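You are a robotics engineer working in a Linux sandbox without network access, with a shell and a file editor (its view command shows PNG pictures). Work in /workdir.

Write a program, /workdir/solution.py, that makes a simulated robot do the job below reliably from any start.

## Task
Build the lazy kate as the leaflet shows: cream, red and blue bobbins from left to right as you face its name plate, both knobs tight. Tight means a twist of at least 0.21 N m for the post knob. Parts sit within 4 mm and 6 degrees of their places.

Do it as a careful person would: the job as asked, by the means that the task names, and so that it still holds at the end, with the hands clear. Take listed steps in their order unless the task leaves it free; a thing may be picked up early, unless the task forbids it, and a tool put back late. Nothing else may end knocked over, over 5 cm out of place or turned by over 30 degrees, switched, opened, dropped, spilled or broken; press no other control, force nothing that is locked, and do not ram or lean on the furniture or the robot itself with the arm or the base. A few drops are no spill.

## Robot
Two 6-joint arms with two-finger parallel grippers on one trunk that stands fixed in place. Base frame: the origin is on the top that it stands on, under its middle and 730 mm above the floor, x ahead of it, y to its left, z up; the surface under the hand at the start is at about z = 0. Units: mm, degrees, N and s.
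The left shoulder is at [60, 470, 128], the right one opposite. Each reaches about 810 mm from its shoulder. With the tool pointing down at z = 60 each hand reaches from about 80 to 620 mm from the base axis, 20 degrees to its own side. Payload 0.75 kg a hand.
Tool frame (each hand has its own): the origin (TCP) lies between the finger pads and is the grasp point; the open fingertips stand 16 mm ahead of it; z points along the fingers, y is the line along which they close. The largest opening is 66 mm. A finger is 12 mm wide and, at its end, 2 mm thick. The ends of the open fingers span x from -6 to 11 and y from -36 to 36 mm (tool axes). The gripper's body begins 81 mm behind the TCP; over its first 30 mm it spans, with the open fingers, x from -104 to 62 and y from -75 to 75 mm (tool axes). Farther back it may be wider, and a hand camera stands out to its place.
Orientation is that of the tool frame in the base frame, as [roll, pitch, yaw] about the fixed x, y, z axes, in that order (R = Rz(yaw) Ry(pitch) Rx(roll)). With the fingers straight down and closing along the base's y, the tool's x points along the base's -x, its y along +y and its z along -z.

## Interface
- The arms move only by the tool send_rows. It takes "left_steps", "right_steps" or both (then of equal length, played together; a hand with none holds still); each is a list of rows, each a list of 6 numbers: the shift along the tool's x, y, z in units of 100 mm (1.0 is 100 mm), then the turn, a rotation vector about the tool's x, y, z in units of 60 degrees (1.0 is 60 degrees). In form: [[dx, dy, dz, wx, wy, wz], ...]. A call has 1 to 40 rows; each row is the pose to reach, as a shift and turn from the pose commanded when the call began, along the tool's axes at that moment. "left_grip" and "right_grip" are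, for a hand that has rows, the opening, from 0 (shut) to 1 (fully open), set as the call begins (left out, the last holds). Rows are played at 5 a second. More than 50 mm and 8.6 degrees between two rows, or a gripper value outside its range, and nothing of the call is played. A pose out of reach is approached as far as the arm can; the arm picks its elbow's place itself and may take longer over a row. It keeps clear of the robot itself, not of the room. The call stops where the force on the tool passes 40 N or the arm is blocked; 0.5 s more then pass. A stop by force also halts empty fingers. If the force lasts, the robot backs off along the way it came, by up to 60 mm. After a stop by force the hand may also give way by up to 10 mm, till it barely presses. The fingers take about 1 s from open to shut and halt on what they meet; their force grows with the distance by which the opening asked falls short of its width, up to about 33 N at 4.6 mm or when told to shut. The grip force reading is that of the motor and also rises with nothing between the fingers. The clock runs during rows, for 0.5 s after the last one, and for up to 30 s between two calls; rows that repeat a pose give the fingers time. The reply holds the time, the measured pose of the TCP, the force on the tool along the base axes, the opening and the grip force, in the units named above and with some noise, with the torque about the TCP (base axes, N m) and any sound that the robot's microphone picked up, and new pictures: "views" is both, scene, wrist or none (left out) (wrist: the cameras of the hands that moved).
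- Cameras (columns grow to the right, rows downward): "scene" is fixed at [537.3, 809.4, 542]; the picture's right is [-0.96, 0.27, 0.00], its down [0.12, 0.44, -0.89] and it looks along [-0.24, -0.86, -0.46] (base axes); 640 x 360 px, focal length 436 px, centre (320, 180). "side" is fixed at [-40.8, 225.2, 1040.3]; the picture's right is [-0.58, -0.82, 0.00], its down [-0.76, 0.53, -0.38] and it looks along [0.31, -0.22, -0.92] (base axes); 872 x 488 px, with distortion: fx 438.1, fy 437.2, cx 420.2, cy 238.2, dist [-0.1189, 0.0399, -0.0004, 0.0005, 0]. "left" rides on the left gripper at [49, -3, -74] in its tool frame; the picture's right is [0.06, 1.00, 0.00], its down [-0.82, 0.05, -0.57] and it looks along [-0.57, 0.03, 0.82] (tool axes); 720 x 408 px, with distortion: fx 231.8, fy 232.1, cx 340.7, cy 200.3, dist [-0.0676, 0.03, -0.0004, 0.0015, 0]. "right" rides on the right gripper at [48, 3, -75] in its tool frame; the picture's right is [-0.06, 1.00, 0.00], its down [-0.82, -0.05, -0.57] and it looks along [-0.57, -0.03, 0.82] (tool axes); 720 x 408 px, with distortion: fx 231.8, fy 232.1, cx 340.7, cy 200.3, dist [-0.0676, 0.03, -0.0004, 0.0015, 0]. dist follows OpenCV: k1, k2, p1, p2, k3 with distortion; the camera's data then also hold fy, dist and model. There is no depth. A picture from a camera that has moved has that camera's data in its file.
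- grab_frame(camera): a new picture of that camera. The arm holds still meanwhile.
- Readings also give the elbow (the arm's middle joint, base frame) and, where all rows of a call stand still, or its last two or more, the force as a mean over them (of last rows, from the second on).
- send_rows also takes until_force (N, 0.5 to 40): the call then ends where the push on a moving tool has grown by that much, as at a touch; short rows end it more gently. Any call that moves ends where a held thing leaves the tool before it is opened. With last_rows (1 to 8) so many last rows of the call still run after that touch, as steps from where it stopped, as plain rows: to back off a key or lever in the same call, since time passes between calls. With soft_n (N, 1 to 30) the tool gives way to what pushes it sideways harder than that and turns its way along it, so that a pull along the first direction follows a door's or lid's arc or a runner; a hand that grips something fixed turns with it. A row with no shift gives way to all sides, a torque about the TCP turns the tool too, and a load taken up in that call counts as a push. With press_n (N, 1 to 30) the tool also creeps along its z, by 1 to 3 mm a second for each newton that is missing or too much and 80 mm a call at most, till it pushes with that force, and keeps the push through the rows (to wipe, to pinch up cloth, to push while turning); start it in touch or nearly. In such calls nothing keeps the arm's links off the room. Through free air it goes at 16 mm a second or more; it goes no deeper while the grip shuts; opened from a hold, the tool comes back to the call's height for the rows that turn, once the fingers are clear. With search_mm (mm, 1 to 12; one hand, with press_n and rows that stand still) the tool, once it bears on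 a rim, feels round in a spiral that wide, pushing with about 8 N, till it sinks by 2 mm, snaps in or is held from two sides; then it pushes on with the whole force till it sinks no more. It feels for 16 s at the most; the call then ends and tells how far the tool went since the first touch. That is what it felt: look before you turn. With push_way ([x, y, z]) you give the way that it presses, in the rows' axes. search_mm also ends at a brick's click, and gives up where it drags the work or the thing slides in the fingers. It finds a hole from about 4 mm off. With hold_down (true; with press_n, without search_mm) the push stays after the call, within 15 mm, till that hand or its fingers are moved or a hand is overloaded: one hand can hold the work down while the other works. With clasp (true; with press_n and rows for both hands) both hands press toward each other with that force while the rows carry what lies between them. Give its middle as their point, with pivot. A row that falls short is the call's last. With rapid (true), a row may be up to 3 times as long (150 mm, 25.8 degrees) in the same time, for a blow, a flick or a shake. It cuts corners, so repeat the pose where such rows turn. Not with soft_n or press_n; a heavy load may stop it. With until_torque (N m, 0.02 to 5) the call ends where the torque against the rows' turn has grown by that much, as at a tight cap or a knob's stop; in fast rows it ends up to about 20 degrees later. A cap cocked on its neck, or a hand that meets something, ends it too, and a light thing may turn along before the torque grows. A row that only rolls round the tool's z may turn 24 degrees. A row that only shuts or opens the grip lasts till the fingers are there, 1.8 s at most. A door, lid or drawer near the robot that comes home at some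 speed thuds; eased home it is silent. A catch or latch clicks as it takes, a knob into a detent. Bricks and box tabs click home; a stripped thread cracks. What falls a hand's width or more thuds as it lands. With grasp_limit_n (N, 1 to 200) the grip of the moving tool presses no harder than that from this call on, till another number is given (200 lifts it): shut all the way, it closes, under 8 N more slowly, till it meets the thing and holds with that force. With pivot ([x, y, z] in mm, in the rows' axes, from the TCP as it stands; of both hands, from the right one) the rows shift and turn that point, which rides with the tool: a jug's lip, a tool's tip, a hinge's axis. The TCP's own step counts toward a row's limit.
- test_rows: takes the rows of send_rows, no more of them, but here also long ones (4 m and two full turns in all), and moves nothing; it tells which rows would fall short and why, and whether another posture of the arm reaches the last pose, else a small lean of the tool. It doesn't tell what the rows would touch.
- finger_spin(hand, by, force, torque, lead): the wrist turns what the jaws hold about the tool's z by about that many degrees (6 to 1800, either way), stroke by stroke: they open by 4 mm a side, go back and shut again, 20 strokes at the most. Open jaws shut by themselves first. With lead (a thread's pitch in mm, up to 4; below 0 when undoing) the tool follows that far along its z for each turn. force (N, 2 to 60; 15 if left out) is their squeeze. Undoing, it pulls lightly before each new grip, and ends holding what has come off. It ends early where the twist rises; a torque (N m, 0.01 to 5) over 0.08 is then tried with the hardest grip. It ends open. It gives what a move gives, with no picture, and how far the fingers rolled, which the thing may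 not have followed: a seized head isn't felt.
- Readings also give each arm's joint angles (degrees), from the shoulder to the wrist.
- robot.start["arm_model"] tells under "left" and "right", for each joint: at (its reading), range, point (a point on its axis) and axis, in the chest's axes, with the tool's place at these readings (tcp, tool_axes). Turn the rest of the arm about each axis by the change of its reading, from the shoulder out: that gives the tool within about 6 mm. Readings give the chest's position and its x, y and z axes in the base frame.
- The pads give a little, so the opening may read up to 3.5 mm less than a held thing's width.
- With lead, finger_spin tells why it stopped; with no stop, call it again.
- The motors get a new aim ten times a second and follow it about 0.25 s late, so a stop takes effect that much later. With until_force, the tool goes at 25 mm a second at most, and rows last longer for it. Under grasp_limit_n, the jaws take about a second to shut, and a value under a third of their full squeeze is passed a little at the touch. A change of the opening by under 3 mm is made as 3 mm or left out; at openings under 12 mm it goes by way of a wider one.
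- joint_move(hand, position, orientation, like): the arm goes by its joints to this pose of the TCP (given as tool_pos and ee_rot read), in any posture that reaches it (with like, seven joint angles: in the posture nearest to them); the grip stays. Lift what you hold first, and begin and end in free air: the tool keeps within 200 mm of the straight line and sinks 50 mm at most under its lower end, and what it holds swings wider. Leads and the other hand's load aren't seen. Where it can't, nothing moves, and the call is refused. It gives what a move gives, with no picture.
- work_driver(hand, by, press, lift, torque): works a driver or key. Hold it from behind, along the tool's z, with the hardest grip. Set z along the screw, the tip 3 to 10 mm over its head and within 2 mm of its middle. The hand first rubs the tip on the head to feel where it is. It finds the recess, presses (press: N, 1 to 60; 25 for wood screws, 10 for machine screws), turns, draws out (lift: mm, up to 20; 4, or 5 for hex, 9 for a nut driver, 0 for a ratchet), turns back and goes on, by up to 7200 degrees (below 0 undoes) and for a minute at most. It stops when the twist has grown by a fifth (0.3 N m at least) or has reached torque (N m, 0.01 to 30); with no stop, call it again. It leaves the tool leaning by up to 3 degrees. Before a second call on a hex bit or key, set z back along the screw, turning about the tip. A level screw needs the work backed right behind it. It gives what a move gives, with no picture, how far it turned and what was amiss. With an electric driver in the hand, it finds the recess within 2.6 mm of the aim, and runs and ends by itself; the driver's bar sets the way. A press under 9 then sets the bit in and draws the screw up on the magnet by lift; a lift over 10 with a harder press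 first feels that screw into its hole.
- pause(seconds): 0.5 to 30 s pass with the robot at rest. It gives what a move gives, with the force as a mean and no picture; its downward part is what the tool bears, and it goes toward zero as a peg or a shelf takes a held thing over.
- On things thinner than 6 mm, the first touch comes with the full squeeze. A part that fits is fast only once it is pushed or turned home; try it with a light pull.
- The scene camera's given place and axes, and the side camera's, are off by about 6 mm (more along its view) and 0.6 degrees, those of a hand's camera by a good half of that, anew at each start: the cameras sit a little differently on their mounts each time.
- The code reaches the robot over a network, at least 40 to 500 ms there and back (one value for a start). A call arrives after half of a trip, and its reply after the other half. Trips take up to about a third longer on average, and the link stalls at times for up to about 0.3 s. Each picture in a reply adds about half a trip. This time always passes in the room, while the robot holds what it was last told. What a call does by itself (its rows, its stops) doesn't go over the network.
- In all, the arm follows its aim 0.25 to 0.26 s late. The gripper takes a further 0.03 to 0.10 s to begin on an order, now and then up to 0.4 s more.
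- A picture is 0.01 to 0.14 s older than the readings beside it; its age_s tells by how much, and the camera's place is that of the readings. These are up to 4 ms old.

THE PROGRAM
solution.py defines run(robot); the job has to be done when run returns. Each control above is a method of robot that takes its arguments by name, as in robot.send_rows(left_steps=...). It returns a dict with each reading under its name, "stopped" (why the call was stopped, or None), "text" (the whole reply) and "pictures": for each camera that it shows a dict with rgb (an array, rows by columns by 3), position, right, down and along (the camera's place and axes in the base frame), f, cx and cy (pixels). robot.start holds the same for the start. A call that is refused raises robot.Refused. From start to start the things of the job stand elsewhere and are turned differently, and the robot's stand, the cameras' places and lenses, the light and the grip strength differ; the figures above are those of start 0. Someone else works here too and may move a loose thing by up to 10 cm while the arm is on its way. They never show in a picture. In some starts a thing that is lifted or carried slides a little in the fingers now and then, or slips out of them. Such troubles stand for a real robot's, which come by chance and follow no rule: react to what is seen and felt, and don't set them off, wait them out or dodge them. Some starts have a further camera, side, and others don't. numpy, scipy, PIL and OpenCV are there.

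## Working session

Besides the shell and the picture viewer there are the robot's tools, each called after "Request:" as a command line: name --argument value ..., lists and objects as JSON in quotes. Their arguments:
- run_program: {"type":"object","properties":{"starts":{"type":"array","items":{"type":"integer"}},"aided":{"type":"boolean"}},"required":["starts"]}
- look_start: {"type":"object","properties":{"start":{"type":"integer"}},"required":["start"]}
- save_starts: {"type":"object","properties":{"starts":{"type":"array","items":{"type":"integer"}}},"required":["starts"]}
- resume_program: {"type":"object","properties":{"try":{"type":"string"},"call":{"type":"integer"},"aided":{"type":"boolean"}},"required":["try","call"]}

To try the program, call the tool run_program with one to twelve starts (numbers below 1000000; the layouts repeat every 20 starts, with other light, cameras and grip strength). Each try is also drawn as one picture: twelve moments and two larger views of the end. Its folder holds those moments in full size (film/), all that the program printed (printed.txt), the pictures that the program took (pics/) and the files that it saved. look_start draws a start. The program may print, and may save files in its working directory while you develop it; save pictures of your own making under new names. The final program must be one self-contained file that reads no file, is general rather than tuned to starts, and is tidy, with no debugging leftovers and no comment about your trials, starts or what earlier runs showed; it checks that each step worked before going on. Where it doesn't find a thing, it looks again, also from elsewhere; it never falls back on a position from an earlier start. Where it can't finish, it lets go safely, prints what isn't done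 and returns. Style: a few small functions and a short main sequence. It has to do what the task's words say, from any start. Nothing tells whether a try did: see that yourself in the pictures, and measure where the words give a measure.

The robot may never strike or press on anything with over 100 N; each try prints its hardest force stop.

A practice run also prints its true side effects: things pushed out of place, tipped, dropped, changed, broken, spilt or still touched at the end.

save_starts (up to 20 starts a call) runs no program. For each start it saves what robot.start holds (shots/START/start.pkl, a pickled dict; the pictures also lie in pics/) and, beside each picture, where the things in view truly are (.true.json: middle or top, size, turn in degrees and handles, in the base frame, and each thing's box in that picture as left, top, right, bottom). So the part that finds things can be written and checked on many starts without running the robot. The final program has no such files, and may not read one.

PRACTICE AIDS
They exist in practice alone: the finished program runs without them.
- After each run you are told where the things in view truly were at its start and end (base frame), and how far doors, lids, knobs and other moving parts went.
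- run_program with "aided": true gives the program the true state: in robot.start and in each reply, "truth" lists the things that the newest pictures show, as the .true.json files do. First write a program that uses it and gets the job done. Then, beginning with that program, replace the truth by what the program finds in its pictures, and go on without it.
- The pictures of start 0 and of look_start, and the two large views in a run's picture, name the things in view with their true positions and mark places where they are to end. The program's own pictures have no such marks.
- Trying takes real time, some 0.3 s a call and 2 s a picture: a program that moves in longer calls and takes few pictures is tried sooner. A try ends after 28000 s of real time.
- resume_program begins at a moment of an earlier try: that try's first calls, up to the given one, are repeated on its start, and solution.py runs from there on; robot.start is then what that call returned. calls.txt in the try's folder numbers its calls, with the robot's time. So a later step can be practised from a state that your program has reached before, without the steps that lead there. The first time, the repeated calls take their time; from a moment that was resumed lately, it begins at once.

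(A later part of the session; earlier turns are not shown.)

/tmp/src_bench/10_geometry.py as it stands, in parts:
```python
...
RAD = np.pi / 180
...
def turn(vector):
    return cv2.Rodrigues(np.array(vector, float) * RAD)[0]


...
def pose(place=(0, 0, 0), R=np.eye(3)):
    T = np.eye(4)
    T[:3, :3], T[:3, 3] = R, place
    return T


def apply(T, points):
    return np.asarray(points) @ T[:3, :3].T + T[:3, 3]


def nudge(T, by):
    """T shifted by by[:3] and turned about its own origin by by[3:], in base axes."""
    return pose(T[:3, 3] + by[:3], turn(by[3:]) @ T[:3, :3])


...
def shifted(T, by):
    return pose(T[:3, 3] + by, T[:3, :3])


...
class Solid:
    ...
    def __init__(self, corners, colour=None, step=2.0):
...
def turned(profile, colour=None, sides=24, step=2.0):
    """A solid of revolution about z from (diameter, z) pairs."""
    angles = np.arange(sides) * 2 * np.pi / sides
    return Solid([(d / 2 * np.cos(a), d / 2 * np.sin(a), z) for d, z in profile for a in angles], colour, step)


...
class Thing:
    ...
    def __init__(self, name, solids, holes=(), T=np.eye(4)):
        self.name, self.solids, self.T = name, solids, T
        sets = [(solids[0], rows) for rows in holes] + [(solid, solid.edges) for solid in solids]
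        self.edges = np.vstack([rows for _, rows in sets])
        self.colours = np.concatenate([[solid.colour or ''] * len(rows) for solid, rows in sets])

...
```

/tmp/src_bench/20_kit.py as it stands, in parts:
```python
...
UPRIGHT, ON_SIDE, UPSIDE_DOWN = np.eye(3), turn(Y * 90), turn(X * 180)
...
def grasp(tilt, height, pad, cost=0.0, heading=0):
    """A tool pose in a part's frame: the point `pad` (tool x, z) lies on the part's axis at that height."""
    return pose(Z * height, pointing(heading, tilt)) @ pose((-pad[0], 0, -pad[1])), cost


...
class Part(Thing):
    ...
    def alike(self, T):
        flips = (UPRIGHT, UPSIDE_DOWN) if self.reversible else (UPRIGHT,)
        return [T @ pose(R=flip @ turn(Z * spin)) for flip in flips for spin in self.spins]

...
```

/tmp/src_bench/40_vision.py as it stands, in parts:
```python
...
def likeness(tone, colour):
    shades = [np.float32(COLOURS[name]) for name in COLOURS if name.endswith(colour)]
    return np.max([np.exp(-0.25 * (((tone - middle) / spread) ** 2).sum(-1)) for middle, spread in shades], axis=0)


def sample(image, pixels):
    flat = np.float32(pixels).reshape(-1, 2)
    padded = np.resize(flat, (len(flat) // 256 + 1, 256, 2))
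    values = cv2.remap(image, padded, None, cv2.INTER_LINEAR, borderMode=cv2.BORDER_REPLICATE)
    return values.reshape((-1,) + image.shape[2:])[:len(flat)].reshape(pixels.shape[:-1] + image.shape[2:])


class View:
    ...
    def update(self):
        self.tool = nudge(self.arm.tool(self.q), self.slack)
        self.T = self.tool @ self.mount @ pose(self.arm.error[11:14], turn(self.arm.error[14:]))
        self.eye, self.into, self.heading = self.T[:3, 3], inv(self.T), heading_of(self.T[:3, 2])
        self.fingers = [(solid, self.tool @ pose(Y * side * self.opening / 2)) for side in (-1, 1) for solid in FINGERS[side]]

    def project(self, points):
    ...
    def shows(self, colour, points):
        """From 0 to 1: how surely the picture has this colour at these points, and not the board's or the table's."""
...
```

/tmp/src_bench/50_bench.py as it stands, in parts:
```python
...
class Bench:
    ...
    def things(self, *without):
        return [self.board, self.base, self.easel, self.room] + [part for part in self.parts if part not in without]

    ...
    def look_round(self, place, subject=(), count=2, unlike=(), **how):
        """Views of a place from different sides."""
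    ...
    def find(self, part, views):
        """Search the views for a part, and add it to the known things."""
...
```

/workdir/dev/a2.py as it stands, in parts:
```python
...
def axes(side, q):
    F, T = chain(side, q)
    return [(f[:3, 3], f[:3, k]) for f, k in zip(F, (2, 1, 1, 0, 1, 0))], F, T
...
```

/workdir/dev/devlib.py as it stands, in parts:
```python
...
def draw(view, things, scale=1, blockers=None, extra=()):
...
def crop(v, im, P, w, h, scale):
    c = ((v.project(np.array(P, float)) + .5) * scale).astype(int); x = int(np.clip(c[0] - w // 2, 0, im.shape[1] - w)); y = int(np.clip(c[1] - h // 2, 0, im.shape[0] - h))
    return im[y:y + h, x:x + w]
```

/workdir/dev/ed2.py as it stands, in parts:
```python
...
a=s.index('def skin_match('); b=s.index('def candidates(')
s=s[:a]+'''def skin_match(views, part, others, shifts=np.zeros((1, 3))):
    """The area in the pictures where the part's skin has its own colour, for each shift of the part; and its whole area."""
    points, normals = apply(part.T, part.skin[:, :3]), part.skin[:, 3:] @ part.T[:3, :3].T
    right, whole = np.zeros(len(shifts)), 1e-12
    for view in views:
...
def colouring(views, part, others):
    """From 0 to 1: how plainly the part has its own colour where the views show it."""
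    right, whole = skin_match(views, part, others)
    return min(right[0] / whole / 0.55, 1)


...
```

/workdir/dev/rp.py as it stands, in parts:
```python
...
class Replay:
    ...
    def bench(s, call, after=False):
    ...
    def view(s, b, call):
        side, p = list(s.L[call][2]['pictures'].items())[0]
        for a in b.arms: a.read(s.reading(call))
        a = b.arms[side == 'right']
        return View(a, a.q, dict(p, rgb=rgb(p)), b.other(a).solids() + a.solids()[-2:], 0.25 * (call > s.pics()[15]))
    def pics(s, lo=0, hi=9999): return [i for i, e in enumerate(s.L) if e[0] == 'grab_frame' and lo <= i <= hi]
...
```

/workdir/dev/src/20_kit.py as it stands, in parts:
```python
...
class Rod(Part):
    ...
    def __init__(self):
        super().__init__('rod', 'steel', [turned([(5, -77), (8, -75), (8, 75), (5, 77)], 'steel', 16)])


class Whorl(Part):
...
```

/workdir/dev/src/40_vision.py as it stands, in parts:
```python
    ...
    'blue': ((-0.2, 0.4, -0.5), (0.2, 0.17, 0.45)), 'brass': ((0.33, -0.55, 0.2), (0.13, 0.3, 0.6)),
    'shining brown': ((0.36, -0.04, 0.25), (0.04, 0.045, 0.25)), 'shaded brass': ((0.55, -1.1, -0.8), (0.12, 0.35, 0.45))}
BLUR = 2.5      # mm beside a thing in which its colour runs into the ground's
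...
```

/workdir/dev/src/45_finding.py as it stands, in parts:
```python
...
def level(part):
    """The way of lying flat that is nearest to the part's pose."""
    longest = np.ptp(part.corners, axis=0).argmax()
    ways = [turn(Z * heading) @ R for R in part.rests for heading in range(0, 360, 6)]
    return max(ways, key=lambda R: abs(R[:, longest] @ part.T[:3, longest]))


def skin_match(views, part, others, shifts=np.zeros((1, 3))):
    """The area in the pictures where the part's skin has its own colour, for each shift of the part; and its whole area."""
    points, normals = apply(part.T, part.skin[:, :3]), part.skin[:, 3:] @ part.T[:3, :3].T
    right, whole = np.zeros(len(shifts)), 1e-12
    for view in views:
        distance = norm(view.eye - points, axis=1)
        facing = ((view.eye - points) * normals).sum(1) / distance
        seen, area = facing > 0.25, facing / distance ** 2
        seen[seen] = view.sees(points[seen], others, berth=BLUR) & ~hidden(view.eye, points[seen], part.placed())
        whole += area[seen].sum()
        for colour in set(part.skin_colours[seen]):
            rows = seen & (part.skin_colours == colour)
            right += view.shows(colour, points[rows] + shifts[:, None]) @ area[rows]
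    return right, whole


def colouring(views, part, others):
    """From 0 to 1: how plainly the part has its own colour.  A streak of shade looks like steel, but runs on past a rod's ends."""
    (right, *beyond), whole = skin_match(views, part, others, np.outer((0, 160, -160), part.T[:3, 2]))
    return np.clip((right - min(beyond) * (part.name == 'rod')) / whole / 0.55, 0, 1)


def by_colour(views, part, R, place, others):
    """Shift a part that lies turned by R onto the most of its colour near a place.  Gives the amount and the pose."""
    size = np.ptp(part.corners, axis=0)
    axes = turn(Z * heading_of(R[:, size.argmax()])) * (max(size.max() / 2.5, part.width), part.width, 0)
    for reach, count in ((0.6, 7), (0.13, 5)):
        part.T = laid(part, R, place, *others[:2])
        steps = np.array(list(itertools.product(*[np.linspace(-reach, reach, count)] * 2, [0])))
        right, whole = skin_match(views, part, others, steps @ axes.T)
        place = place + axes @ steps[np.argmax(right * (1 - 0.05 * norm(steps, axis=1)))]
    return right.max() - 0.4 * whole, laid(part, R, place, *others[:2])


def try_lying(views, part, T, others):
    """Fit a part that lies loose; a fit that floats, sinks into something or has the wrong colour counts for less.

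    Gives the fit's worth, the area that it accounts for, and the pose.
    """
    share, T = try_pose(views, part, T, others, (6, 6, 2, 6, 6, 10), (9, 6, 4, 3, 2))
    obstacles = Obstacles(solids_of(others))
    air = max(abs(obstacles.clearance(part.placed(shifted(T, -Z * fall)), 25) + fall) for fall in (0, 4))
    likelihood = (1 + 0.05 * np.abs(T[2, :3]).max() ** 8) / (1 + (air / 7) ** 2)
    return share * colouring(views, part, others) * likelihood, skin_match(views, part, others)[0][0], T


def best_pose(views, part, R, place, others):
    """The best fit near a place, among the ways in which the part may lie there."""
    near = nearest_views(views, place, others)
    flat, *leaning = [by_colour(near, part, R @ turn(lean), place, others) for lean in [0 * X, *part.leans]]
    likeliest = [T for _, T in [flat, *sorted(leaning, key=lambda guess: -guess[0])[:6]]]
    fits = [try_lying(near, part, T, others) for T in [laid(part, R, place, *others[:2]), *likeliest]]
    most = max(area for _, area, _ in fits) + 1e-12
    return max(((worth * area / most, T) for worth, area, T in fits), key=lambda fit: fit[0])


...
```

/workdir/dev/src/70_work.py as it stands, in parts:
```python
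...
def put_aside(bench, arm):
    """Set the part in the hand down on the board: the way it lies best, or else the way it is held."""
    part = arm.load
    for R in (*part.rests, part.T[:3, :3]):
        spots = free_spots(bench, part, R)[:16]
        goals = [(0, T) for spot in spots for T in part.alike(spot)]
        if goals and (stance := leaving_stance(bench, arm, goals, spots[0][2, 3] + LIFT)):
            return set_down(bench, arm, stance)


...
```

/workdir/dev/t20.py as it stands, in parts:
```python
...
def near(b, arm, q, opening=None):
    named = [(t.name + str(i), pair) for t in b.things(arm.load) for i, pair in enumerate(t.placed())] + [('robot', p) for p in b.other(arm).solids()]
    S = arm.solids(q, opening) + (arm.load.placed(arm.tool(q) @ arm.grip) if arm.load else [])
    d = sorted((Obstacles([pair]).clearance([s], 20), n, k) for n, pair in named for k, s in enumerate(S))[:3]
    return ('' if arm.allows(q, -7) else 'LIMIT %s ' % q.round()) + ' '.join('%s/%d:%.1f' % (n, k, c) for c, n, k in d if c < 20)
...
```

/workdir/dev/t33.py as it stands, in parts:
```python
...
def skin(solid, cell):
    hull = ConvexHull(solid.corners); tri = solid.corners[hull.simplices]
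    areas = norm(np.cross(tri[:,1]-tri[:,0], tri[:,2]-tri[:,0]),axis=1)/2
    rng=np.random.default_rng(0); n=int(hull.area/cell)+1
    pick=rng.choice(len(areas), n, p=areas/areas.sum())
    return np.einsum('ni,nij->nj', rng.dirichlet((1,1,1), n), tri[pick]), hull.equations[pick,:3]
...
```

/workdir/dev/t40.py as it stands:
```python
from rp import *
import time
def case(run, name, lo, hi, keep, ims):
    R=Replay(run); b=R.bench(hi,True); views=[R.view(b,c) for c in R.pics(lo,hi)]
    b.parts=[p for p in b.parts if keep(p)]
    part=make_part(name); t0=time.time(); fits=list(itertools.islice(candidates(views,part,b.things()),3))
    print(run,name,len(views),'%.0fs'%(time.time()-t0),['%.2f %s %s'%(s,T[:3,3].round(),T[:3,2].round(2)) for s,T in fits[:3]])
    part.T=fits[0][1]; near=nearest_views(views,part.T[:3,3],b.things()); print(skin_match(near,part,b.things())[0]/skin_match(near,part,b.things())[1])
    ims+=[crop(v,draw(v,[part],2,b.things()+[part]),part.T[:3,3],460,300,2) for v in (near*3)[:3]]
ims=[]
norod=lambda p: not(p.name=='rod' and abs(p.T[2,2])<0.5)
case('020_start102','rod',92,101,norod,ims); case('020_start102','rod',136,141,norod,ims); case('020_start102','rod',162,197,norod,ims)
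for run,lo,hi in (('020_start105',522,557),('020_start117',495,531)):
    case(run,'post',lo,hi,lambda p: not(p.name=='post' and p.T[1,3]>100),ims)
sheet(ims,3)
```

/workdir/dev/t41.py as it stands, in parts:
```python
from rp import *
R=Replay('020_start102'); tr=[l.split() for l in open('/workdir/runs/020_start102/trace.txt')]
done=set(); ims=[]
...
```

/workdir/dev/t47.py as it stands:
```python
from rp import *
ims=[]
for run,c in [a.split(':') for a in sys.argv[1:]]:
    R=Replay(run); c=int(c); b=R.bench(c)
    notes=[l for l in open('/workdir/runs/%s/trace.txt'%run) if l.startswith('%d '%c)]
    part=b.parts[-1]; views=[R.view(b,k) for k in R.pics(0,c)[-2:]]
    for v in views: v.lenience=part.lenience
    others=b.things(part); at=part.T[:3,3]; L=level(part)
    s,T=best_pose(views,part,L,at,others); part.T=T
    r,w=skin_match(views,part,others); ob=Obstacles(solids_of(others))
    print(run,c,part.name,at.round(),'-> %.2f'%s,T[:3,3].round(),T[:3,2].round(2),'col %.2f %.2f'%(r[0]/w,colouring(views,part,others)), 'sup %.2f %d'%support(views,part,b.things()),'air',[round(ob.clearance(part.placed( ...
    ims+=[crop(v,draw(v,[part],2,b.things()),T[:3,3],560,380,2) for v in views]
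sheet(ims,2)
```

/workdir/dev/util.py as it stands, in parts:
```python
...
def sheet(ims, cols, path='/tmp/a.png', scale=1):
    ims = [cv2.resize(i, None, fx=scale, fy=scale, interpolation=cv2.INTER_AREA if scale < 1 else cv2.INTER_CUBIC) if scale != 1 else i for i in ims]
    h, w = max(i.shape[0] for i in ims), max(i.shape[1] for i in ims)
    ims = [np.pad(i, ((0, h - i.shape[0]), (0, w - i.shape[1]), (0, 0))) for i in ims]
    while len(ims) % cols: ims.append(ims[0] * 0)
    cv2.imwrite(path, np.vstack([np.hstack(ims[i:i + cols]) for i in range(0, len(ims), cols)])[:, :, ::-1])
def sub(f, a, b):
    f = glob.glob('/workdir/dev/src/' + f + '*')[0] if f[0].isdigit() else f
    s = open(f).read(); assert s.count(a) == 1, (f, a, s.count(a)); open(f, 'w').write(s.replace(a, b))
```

View /tmp/a.png

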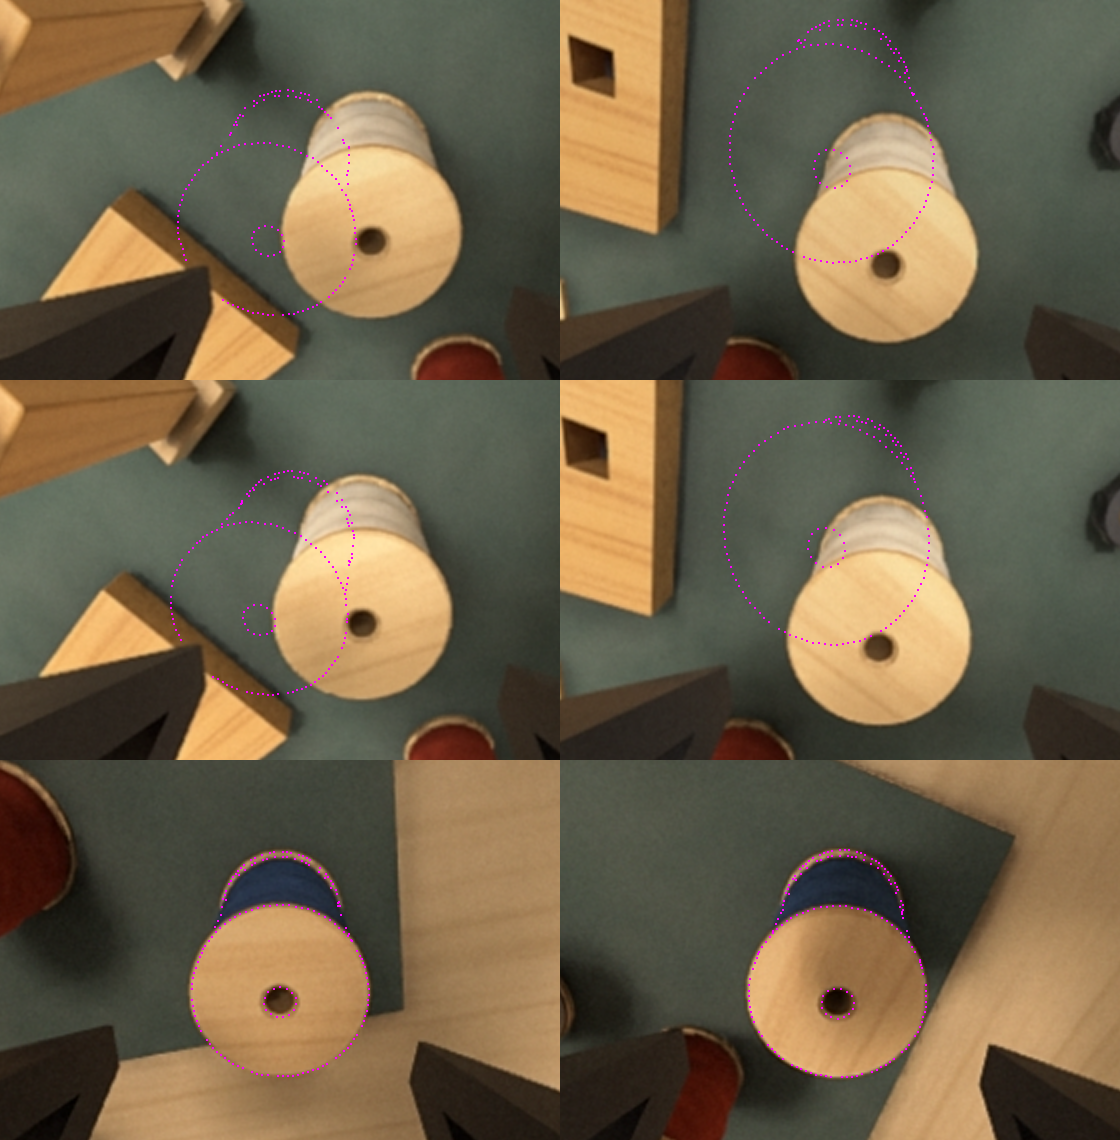

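```bash
cd /workdir/dev; export OMP_NUM_THREADS=1; python3 t47.py 022_start120:77 022_start120:182 022_start122:117 022_start125:171 022_start131:199 022_start131:287; python3 - <<'EOF'
import cv2
im=cv2.imread('/tmp/a.png'); cv2.imwrite('/tmp/a.png', im[:1140]); cv2.imwrite('/tmp/b.png', im[1140:])
EOF
```

```text
022_start120 77 rod [ 433. -122.   23.] -> 0.28 [ 434. -122.   29.] [-0.14 -0.97 -0.2 ] col 0.64 0.96 sup 0.28 266 air [np.float64(0.7), np.float64(1.2)] 2
022_start120 182 rod [ 434. -118.   15.] -> 0.42 [ 434. -118.   15.] [0.13 0.99 0.01] col 0.82 1.00 sup 0.32 269 air [np.float64(-2.8), np.float64(1.8)] 2
022_start122 117 rod [ 326. -243.   41.] -> 0.27 [ 323. -243.   40.] [-0.97  0.21 -0.11] col 0.83 1.00 sup 0.41 286 air [np.float64(2.7), np.float64(5.8)] 2
022_start125 171 rod [207. -20.  27.] -> 0.34 [207. -20.  27.] [-0.93  0.16 -0.32] col 0.83 0.67 sup 0.60 291 air [np.float64(-2.7), np.float64(-0.7)] 2
022_start131 199 rod [553. 144.   4.] -> 0.00 [553. 144.   4.] [-0.1   0.99  0.  ] col 0.00 0.00 sup 0.00 0 air [np.float64(0.0), np.float64(0.0)] 0
022_start131 287 rod [146.  52.  21.] -> 0.36 [147.  52.  21.] [ 0.49  0.87 -0.1 ] col 0.80 1.00 sup 0.33 242 air [np.float64(0.7), np.float64(1.2)] 2
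```

View /tmp/a.png

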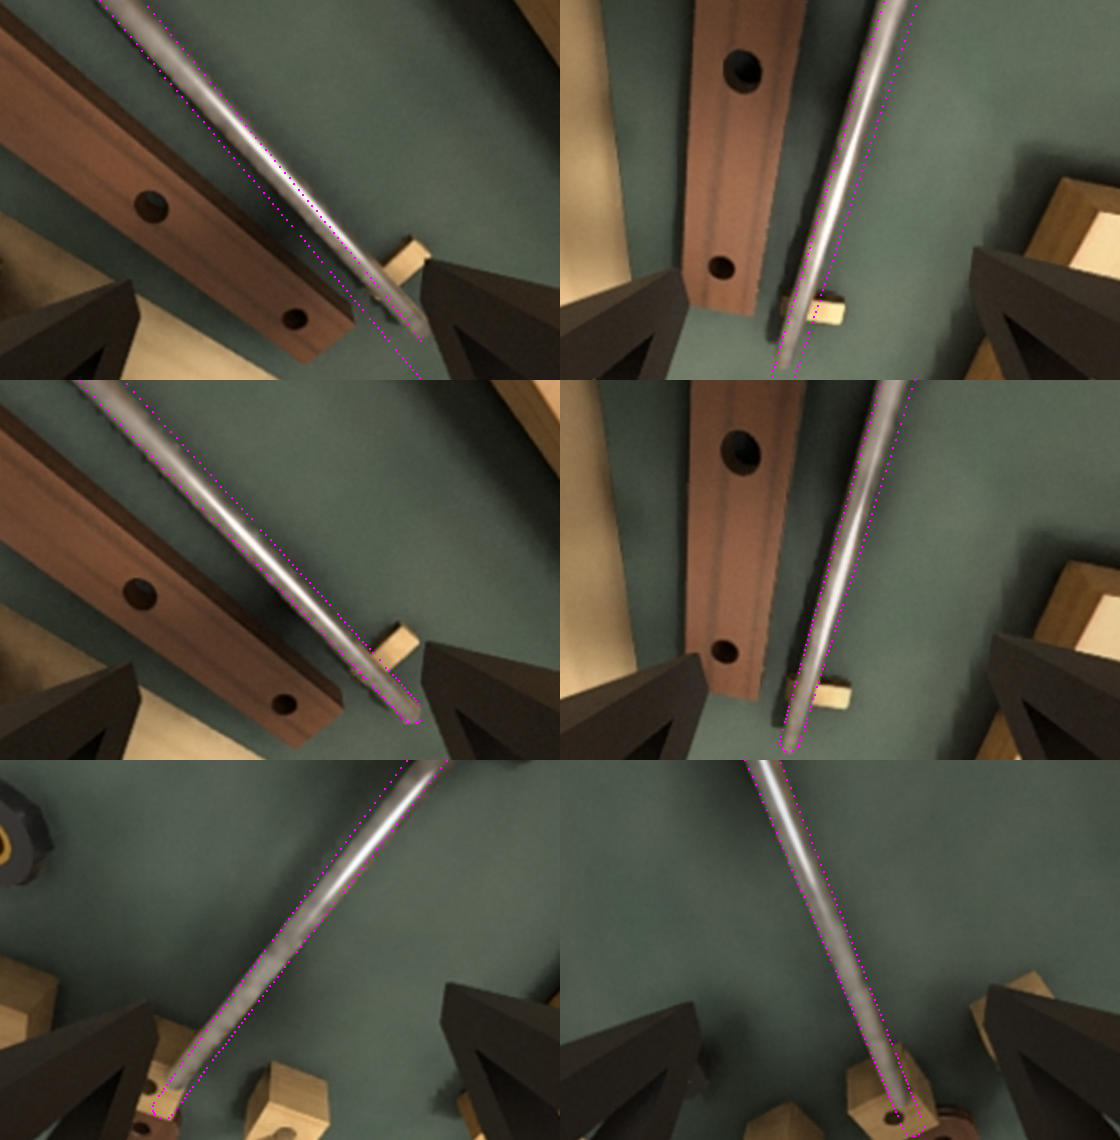

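View /tmp/b.png

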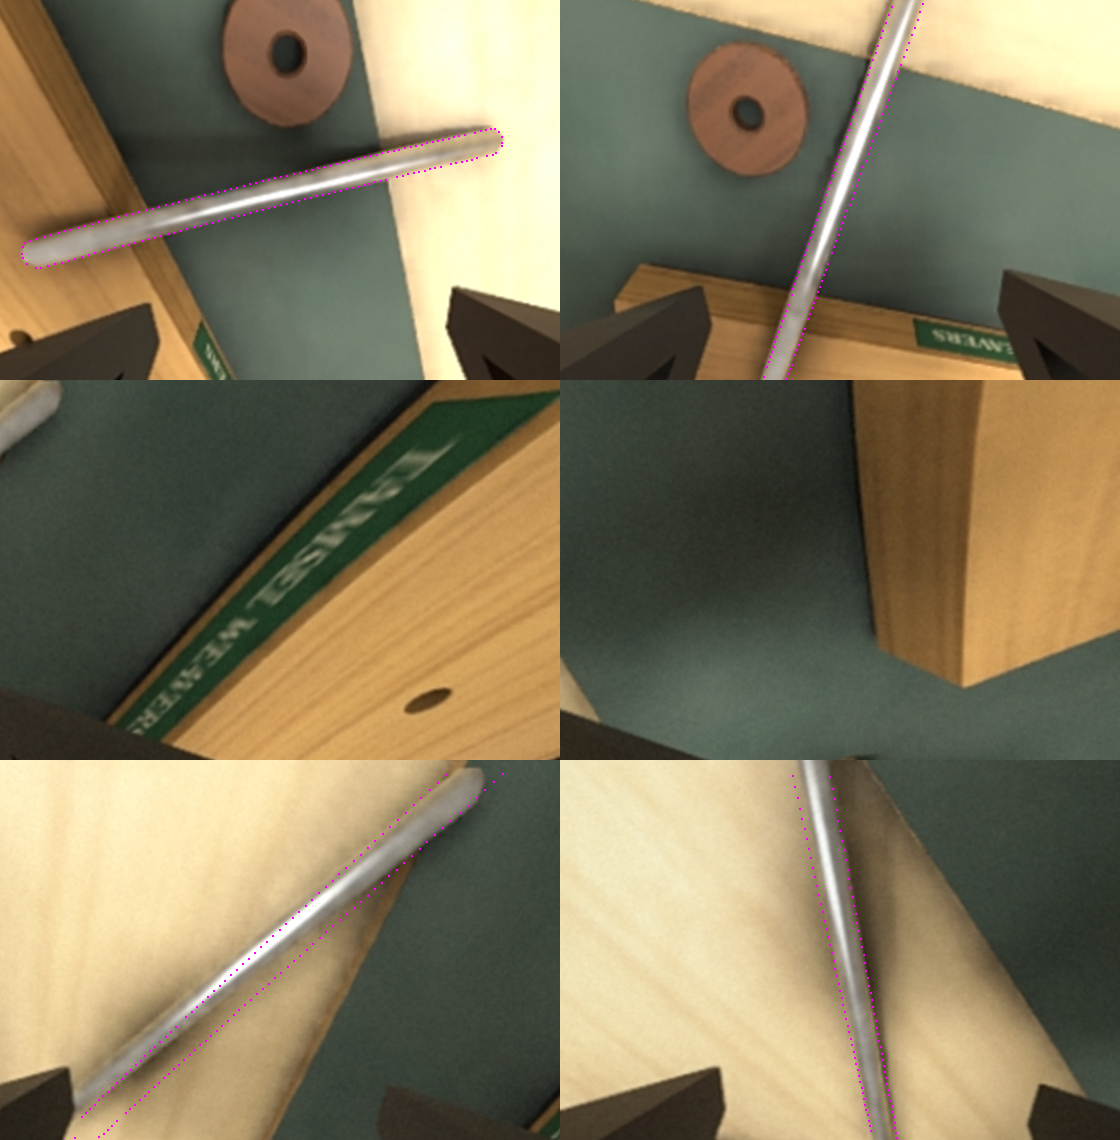

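```bash
cd /workdir/dev; export OMP_NUM_THREADS=1; cat > ed9.py <<'EOF'
from util import sub
sub('40', """        light = sum(sample(self.light, lines + k * along[:, None]) for k in (-1, 0, 1)) / 3
""", """        light = sum(sample(self.light, lines + k * along[:, None]) for k in (-1, 0, 1)) / 3
        if thing.name == 'rod' and abs(thing.T[2, 2]) < 0.7:
            light = (light / light.sum(-1, keepdims=True) ** HUE_A) ** HUE_B   # lying, it shines along its middle and is dim at its flanks
""")
sub('40', "BLUR = 2.5 ", "HUE_A, HUE_B = 1.0, 1.5\nBLUR = 2.5 ")
sub('20', "    drops = (0,)                # how", "    slopes = (50, 70)           # how steeply it is best looked at\n    drops = (0,)                # how")
sub('20', "    grasps = [grasp(tilt, 22, (4, 6)", "    slopes = (35, 50)\n    grasps = [grasp(tilt, 22, (4, 6)")
sub('50', "slopes=(50, 70), lenience", "slopes=part.slopes, lenience")
sub('50', "count=3, slopes=(55, 75), nearest=240", "count=3, slopes=np.add(part.slopes, 5), nearest=240")
EOF
python3 ed9.py; cat > t48.py <<'EOF'
from rp import *
import rp
TRUE={'022_start120':(434,-121,17),'022_start122':(316,-241,39),'022_start125':(205,-20,29),'022_start131':(136,33,9),'020_start102':(371,-94,13)}
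cases=[]
for run in TRUE:
    R=Replay(run); seen=set()
    for l in open('/workdir/runs/%s/trace.txt'%run):
        w=l.replace('[',' ').replace(']',' ').split()
        if w[2:4]==['closer','rod'] and w[0] not in seen:
            seen.add(w[0]); c=int(w[0]); b=R.bench(c); at=np.array(w[5:8],float); part=b.parts[-1]
            if norm(part.T[:3,3]-at)>1:
                part.T=pose(at, turn(Z*(60 if run[-3:]=='131' else 90))@ON_SIDE)
            true=norm(at-TRUE[run])<35
            if true or float(w[4])>0.13: cases.append((run,c,b,part,part.T,[R.view(b,k) for k in R.pics(0,c)[-2:]],true))
for A,B in eval(sys.argv[1]):
    rp.HUE_A,rp.HUE_B=A,B; out=[]; false=[]; ims=[]
    for run,c,b,part,T,views,true in cases:
        part.T=T
        for v in views: v.slack=np.zeros(6); v.update(); v.lenience=0
        s,part.T=best_pose(views,part,level(part),T[:3,3],b.things(part))
        if true: out.append('%.2f%s'%(s,(part.T[:3,3]-TRUE[run]).round().astype(int))); ims+=[crop(v,draw(v,[part],1.5,b.things()),part.T[:3,3],400,300,1.5) for v in views]
        else: false.append(s)
    print(A,B,' '.join(out).replace('  ',' '),'false',np.sort(false)[::-1][:5].round(2),flush=True)
if len(sys.argv)>2: sheet(ims,4)
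EOF
python3 t48.py "[(1,1),(1,1.5),(1,2.2)]" > /tmp/o1 & python3 t48.py "[(0,1),(0.85,1.5),(0.93,1.5)]" p; wait; cat /tmp/o1
```

```text
0 1 0.28[ 0 -1 12] 0.42[ 0 3 -2] 0.27[ 7 -2 1] 0.34[ 2 0 -2] 0.06[-28 17 13] 0.37[10 18 12] 0.37[-5 -2 9] 0.36[11 19 12] false [0.22 0.21 0.21 0.2  0.19]
0.85 1.5 0.61[ 1 0 -2] 0.62[ 1 1 -2] 0.85[-2 0 2] 0.36[ 0 0 -1] 0.03[-30 34 15] 0.11[-11 -19 12] 0.11[-5 -2 10] 0.15[ -6 -10 11] false [0.28 0.24 0.19 0.16 0.14]
0.93 1.5 0.56[ 1 -1 -1] 0.53[ 1 1 -1] 0.70[-4 0 3] 0.27[-1 -1 0] 0.03[-30 33 15] 0.07[ 4 0 -6] 0.08[-6 -1 10] 0.09[-10 -7 25] false [0.31 0.22 0.19 0.19 0.15]
1 1 0.26[ 2 -1 -2] 0.24[ 2 1 -3] 0.13[-5 2 5] 0.20[-1 -1 0] 0.04[-29 32 14] 0.05[-11 -18 11] 0.05[-5 -2 11] 0.05[ -7 -11 11] false [0.25 0.24 0.19 0.19 0.15]
1 1.5 0.42[ 2 -1 -2] 0.40[ 2 1 -2] 0.55[-2 0 3] 0.23[-1 -1 0] 0.03[-29 34 14] 0.09[-11 -19 11] 0.09[-4 -2 11] 0.07[ -6 -10 11] false [0.3  0.23 0.2  0.19 0.15]
1 2.2 0.52[ 1 -1 -2] 0.54[ 1 0 -1] 0.43[ 8 -3 4] 0.25[-2 -1 0] 0.03[-29 33 15] 0.19[ 1 1 -3] 0.24[-3 2 8] 0.11[15 25 12] false [0.31 0.22 0.19 0.19 0.17]
```

```bash
cd /workdir/dev; export OMP_NUM_THREADS=1; cat > t49.py <<'EOF'
from rp import *
ims=[]
for run,c,at in (('022_start131',287,(136,33,9)),('022_start125',171,(205,-20,29)),('022_start120',182,(434,-121,17))):
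    R=Replay(run); b=R.bench(c); views=[R.view(b,k) for k in R.pics(0,c)[-2:]]
    for v in views:
        v.shows('steel',np.zeros((1,3))); g=np.dstack([np.clip(v.beliefs['steel']*255,0,255).astype(np.uint8)]*3)
        t=np.clip(np.dstack([v.tone[...,0]*500,(v.tone[...,1]+0.35)*500,v.tone[...,0]*0+100]),0,255).astype(np.uint8)
        ims+=[crop(v,x,np.array(at,float),330,230,1) for x in (v.rgb,g,t)]
    v=views[0]; p=v.project(np.array(at,float)).astype(int)
    print(run); print(v.tone[p[1]-22:p[1]+16:2,p[0]].T.round(2))
sheet(ims,3)
EOF
python3 t49.py
```

```text
022_start131
[[ 0.25  0.26  0.26  0.27  0.26  0.27  0.26  0.24  0.2   0.15  0.13  0.13  0.15  0.2   0.23  0.25  0.29  0.29  0.3 ]
 [-0.14 -0.15 -0.14 -0.15 -0.16 -0.16 -0.13 -0.08 -0.    0.08  0.12  0.12  0.09  0.04 -0.02 -0.08 -0.15 -0.19 -0.19]
 [ 0.7   0.66  0.62  0.57  0.56  0.54  0.55  0.53  0.55  0.74  0.94  0.92  0.57  0.33  0.32  0.29  0.23  0.23  0.26]]
022_start125
[[ 0.06  0.07  0.07  0.06  0.04  0.05  0.05  0.18  0.23  0.19  0.17  0.13  0.12  0.14  0.13  0.04  0.01  0.02  0.02]
 [-0.02 -0.03 -0.04 -0.04 -0.02 -0.01 -0.02 -0.05 -0.01  0.04  0.07  0.11  0.14  0.1   0.03  0.   -0.    0.    0.  ]
 [-0.78 -0.77 -0.75 -0.79 -0.78 -0.71 -0.68 -0.59 -0.12  0.28  0.44  0.72  0.87  0.44 -0.1  -0.28 -0.29 -0.28 -0.25]]
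022_start120
[[-0.01 -0.01 -0.    0.    0.    0.02  0.07  0.15  0.18  0.14  0.11  0.11  0.13  0.17  0.17  0.17  0.17  0.14  0.08]
 [ 0.02  0.02  0.03  0.02  0.02  0.03  0.02  0.01  0.04  0.11  0.13  0.14  0.11  0.07  0.05  0.05  0.02 -0.07 -0.03]
 [-0.14 -0.17 -0.23 -0.24 -0.28 -0.31 -0.29 -0.12  0.13  0.54  0.89  0.93  0.65  0.32  0.29  0.21 -0.33 -1.12 -1.26]]
```

View /tmp/a.png

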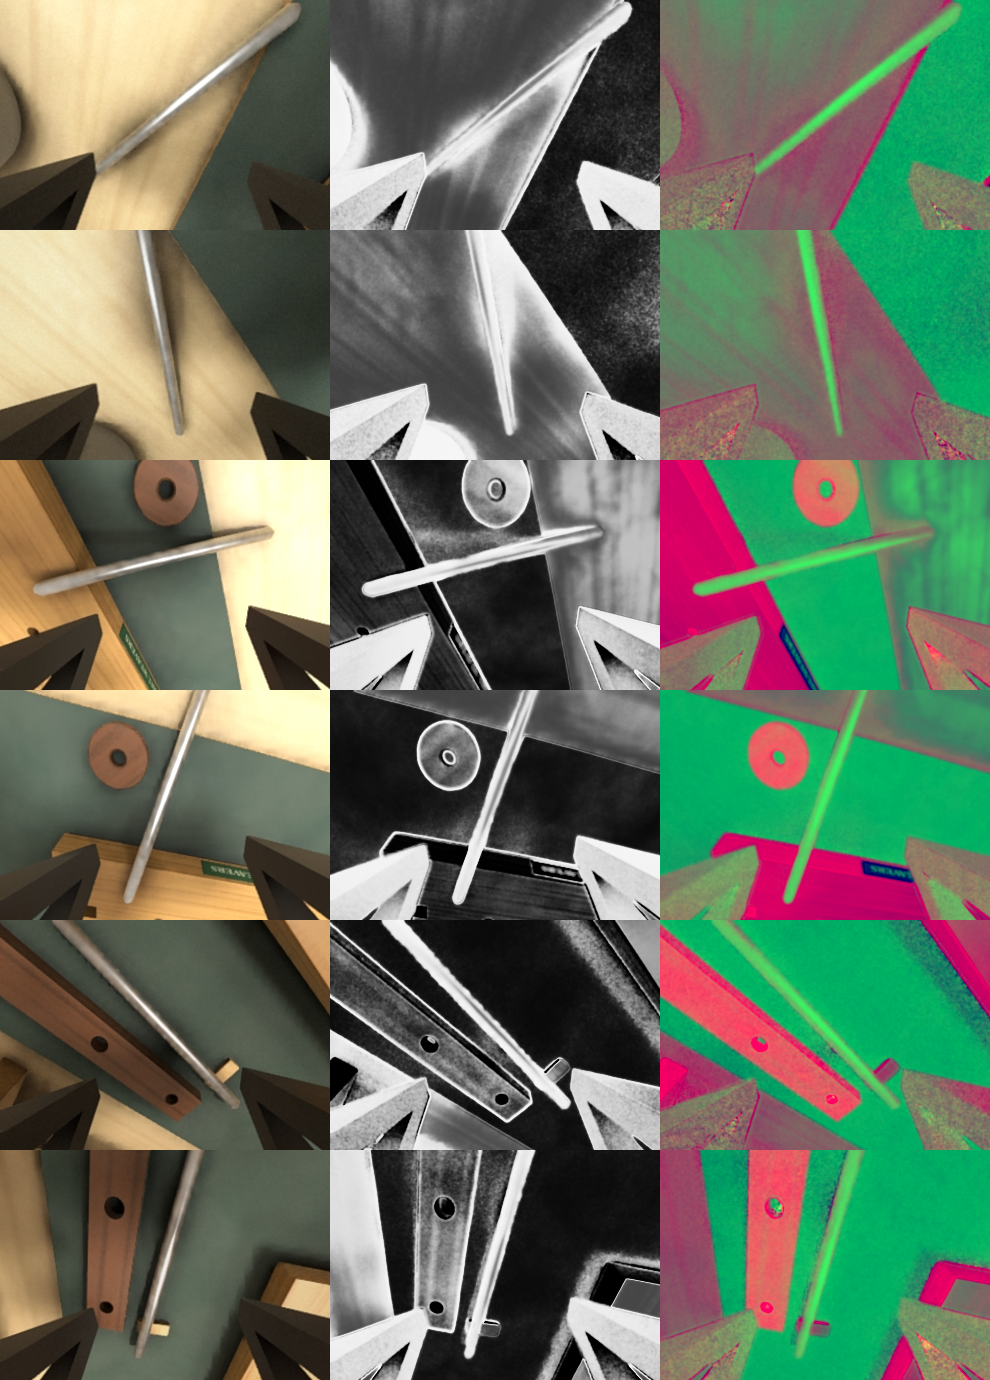

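```bash
cd /workdir/dev; export OMP_NUM_THREADS=1; cat > ed10.py <<'EOF'
from util import sub
sub('40', """        if thing.name == 'rod' and abs(thing.T[2, 2]) < 0.7:
            light = (light / light.sum(-1, keepdims=True) ** HUE_A) ** HUE_B   # lying, it shines along its middle and is dim at its flanks
        tone, own = sample(self.tone, lines), np.zeros(lines.shape[:2])
        for colour in set(thing.colours[rows]):
            own[thing.colours[rows] == colour] = likeness(tone[thing.colours[rows] == colour], colour)
""", """        tone, colours, own = sample(self.tone, lines), thing.colours[rows], np.zeros(lines.shape[:2])
        if thing.name == 'rod' and abs(thing.T[2, 2]) < 0.7:      # lying, it gleams along its middle: only hue marks its flanks
            light, colours = (light / (light.sum(-1, keepdims=True) + 1e-4) ** HUE_A) ** HUE_B, np.full(len(rows), 'gleam')
        for colour in set(colours):
            own[colours == colour] = likeness(tone[colours == colour], colour)
""")
sub('40', "'shaded brass': ((0.55, -1.1, -0.8), (0.12, 0.35, 0.45))}", "'shaded brass': ((0.55, -1.1, -0.8), (0.12, 0.35, 0.45)),\n    'gleam': ((0.16, 0.06, 0.3), (0.05, 0.06, 0.45))}")
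sub('20', """        super().__init__('rod', 'steel', [turned([(5, -77), (8, -75), (8, 75), (5, 77)], 'steel', 16)])
""", """        super().__init__('rod', 'steel', [turned([(5, -77), (8, -75), (8, 75), (5, 77)], 'steel', 16)])
        self.colour = self.skin_colours[:] = 'gleam'
""")
sub('45', """    \"\"\"From 0 to 1: how plainly the part has its own colour.  A streak of shade looks like steel, but runs on past a rod's ends.\"\"\"
    (right, *beyond), whole = skin_match(views, part, others, np.outer((0, 160, -160), part.T[:3, 2]))
    return np.clip((right - min(beyond) * (part.name == 'rod')) / whole / 0.55, 0, 1)
""", """    \"\"\"From 0 to 1: how plainly the part has its own colour where the views show it.\"\"\"
    right, whole = skin_match(views, part, others)
    return min(right[0] / whole / 0.55, 1)
""")
EOF
python3 ed10.py; python3 t48.py "[(1,1.5),(1,2.2),(0.93,2.2)]" > /tmp/o1 & python3 t48.py "[(0,1),(0.85,2.2),(0.85,1.5)]" p; wait; cat /tmp/o1
```

```text
0 1 0.46[ 0 2 -1] 0.49[ 0 0 -1] 0.46[ 7 -2 1] 0.43[ 3 0 -2] 0.01[-22  6 14] 0.37[-3 -2 7] 0.27[ 0 -1 -5] 0.37[10 19 10] false [0.17 0.03 0.   0.   0.  ]
0.85 2.2 0.62[ 1 1 -2] 0.66[ 1 1 -3] 0.86[-3 0 0] 0.60[0 0 0] 0.01[-27 15 -16] 0.12[0 1 8] 0.16[0 7 9] 0.13[11 20 8] false [0.12 0.02 0.01 0.   0.  ]
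0.85 1.5 0.64[ 1 1 -2] 0.64[ 1 1 -2] 0.83[-4 0 2] 0.59[0 0 0] 0.01[-27 16 -16] 0.12[0 1 8] 0.13[-1 6 9] 0.11[11 20 8] false [0.11 0.02 0.01 0.   0.  ]
1 1.5 0.48[ 1 -2 0] 0.45[ 1 0 -1] 0.56[-2 0 3] 0.41[ 0 -1 2] 0.01[-28 32 -1] 0.29[1 3 8] 0.18[12 17 -6] 0.30[11 17 -2] false [0.13 0.02 0.   0.   0.  ]
1 2.2 0.61[ 0 -2 0] 0.57[ 0 0 -1] 0.69[-2 0 3] 0.49[ 0 -1 2] 0.01[-28 32 -1] 0.34[11 17 -2] 0.22[ 0 -2 -6] 0.35[11 18 -2] false [0.16 0.02 0.   0.   0.  ]
0.93 2.2 0.75[ 1 -1 0] 0.69[ 1 -1 -1] 0.83[-5 1 2] 0.53[-1 0 2] 0.01[-22  8 14] 0.37[ 9 15 0] 0.20[ 7 14 8] 0.34[11 17 -2] false [0.18 0.02 0.01 0.   0.  ]
```

View /tmp/a.png

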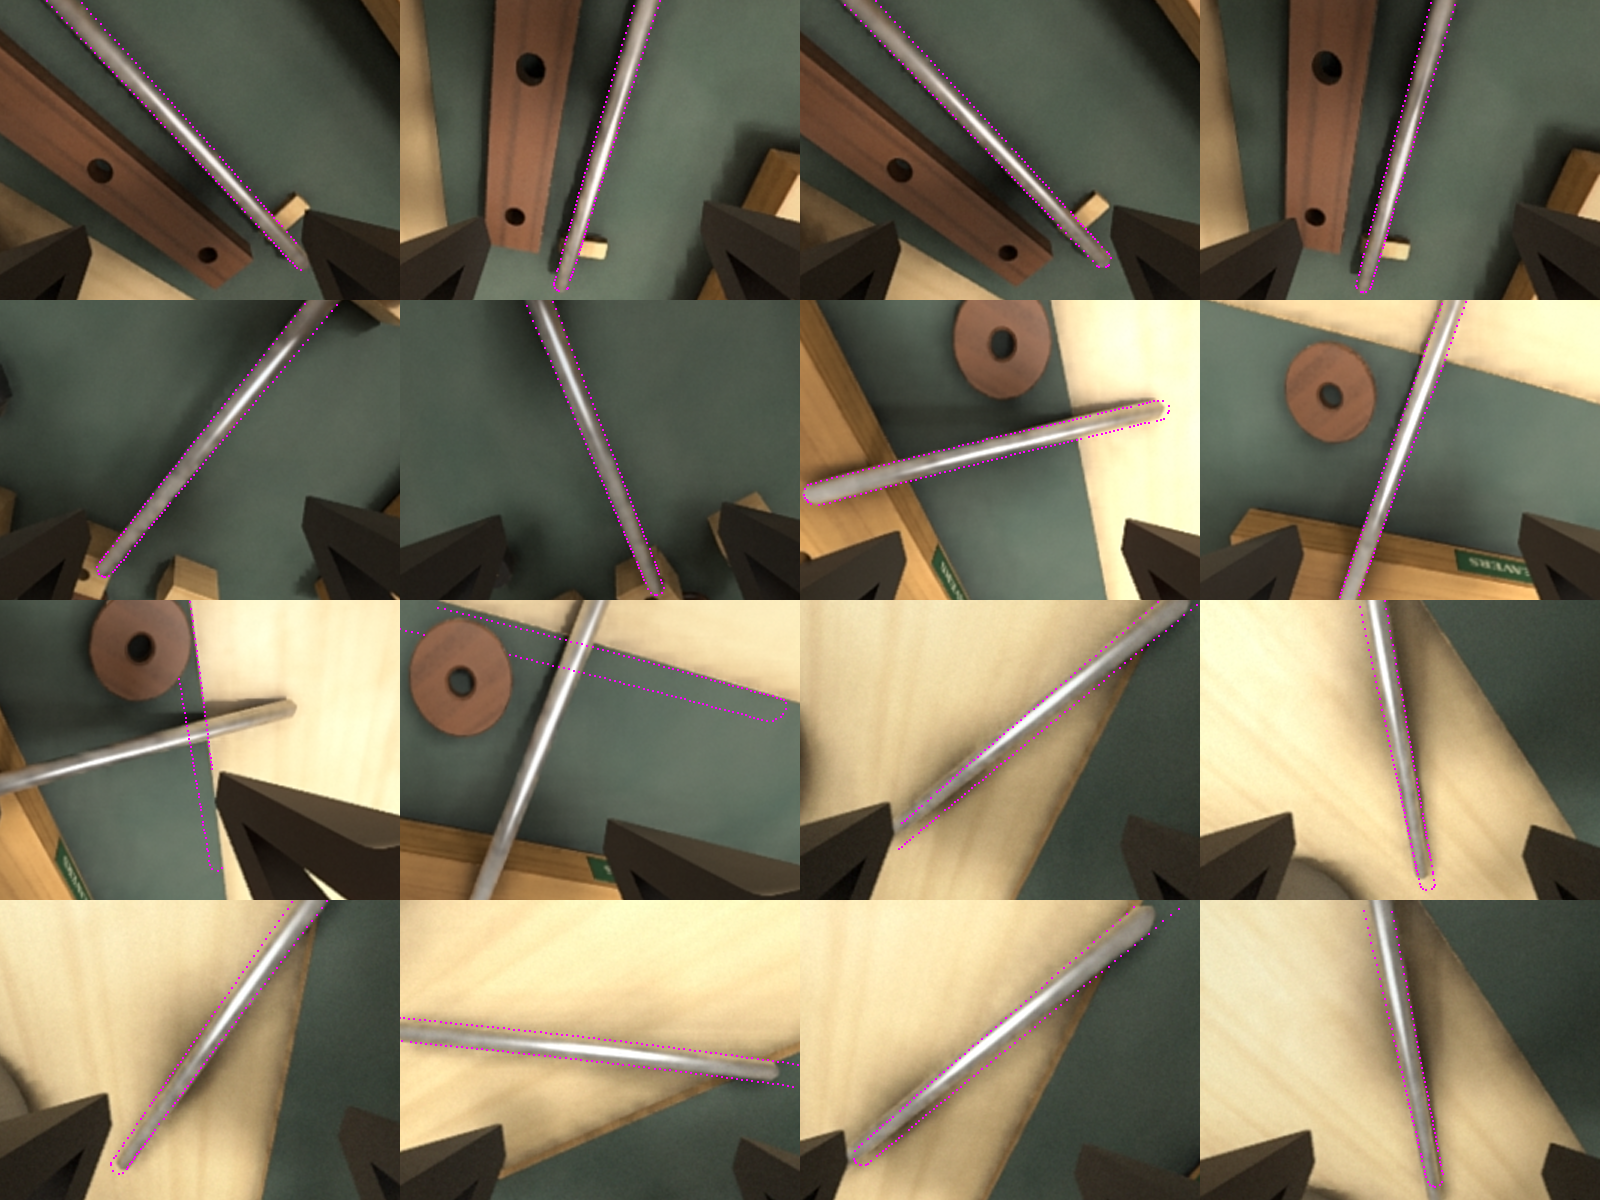

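```bash
cd /workdir/dev; export OMP_NUM_THREADS=1; cat > ed11.py <<'EOF'
from util import sub
sub('40', "** HUE_A) ** HUE_B,", "** 0.93) ** 2.2,")
sub('40', "HUE_A, HUE_B = 1.0, 1.5\n", "")
sub('45', """def skin_match(views, part, others, shifts=np.zeros((1, 3))):
    \"\"\"The area in the pictures where the part's skin has its own colour, for each shift of the part; and its whole area.\"\"\"
    points, normals = apply(part.T, part.skin[:, :3]), part.skin[:, 3:] @ part.T[:3, :3].T
    right, whole = np.zeros(len(shifts)), 1e-12
""", """def skin_match(views, part, others, nudges=np.zeros((1, 6))):
    \"\"\"The area in the pictures where the part's skin has its own colour, for each nudge of the part; and its whole area.\"\"\"
    points, normals = apply(part.T, part.skin[:, :3]), part.skin[:, 3:] @ part.T[:3, :3].T
    moved = points + nudges[:, None, :3] + np.cross(nudges[:, None, 3:] * RAD, points - part.T[:3, 3])
    right, whole = np.zeros(len(nudges)), 1e-12
""")
sub('45', "view.shows(colour, points[rows] + shifts[:, None])", "view.shows(colour, moved[:, rows])")
sub('45', "skin_match(views, part, others, steps @ axes.T)", "skin_match(views, part, others, np.c_[steps @ axes.T, 0 * steps])")
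sub('45', """def try_lying(views, part, T, others):""", """def snuggled(views, part, T, others):
    \"\"\"A pose near T in which the part covers more of its colour: a thin thing's edges are only found from very near.\"\"\"
    part.T, dice = T, np.random.default_rng(0)
    for spread in (5, 4, 3, 2, 1):
        nudges = np.vstack([np.zeros(6), dice.normal(0, spread, (120, 6))])
        right, _ = skin_match(views, part, others, nudges)
        part.T = nudge(part.T, nudges[np.argsort(right)[-4:]].mean(0))
    return part.T


def try_lying(views, part, T, others):""")
sub('45', """    fits = [try_lying(""", """    if part.name == 'rod':
        likeliest = [snuggled(near, part, T, others) for T in likeliest[:3]]
    fits = [try_lying(""")
sub('50', """        if not self.find(part, self.look_round(np.r_[last[:2], 50], count=3, slopes=np.add(part.slopes, 5), nearest=240)):
""", """        views = [view for slopes in ((55, 75), (35, 45)) for view in self.look_round(np.r_[last[:2], 50], slopes=slopes, nearest=240)]
        if not self.find(part, views):
""")
sub('70', "        goals = [(0, T) for spot in spots for T in part.alike(spot)]\n", "        goals = [(drop / 3, shifted(T, Z * drop)) for spot in spots for T in part.alike(spot) for drop in (0, 10)]\n")
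EOF
python3 ed11.py; python3 t48.py "[(0,0)]" p > /tmp/o1 & python3 t40.py 2>&1 | grep -v "^\["; wait; cat /tmp/o1
```

```text
020_start102 rod 3 13s ['0.76 [371. -96.  12.] [0.05 1.   0.01]', '0.28 [ 368. -113.   35.] [0.05 0.99 0.09]', '0.01 [140.  80.   4.] [-0.38  0.92 -0.  ]']
020_start102 rod 3 12s ['0.21 [183. 384.  13.] [-0.01  1.    0.  ]', '0.04 [104.  74.  41.] [ 0.48  0.71 -0.52]', '0.00 [151.  54.  28.] [0.18 0.93 0.31]']
020_start102 rod 16 18s ['0.87 [371. -96.  13.] [ 0.04  1.   -0.01]', '0.10 [178. 423.  21.] [-0.22  0.95  0.2 ]', '0.09 [ 299. -610.   40.] [-0.93 -0.2  -0.31]']
020_start105 post 15 18s ['0.55 [307. 287.  32.] [-0.01  0.97 -0.24]', '0.38 [518. 223.  14.] [ 0.01 -1.   -0.01]', '0.35 [265. 122.  66.] [ 0.02 -0.99 -0.15]']
020_start117 post 15 18s ['0.65 [326. 240.  32.] [ 0.27  0.93 -0.24]', '0.38 [ 626. -217.   11.] [ 1.   -0.01  0.  ]', '0.37 [260. -57.  66.] [ 0.01 -0.98 -0.22]']
0 0 0.79[ 0 -2 1] 0.72[ 0 -1 0] 0.70[17 -4 2] 0.54[-1 0 1] 0.01[-27  7 -17] 0.44[ 0 -1 1] 0.25[ 4 4 -4] 0.42[10 16 2] false [0.08 0.04 0.02 0.01 0.  ]
```

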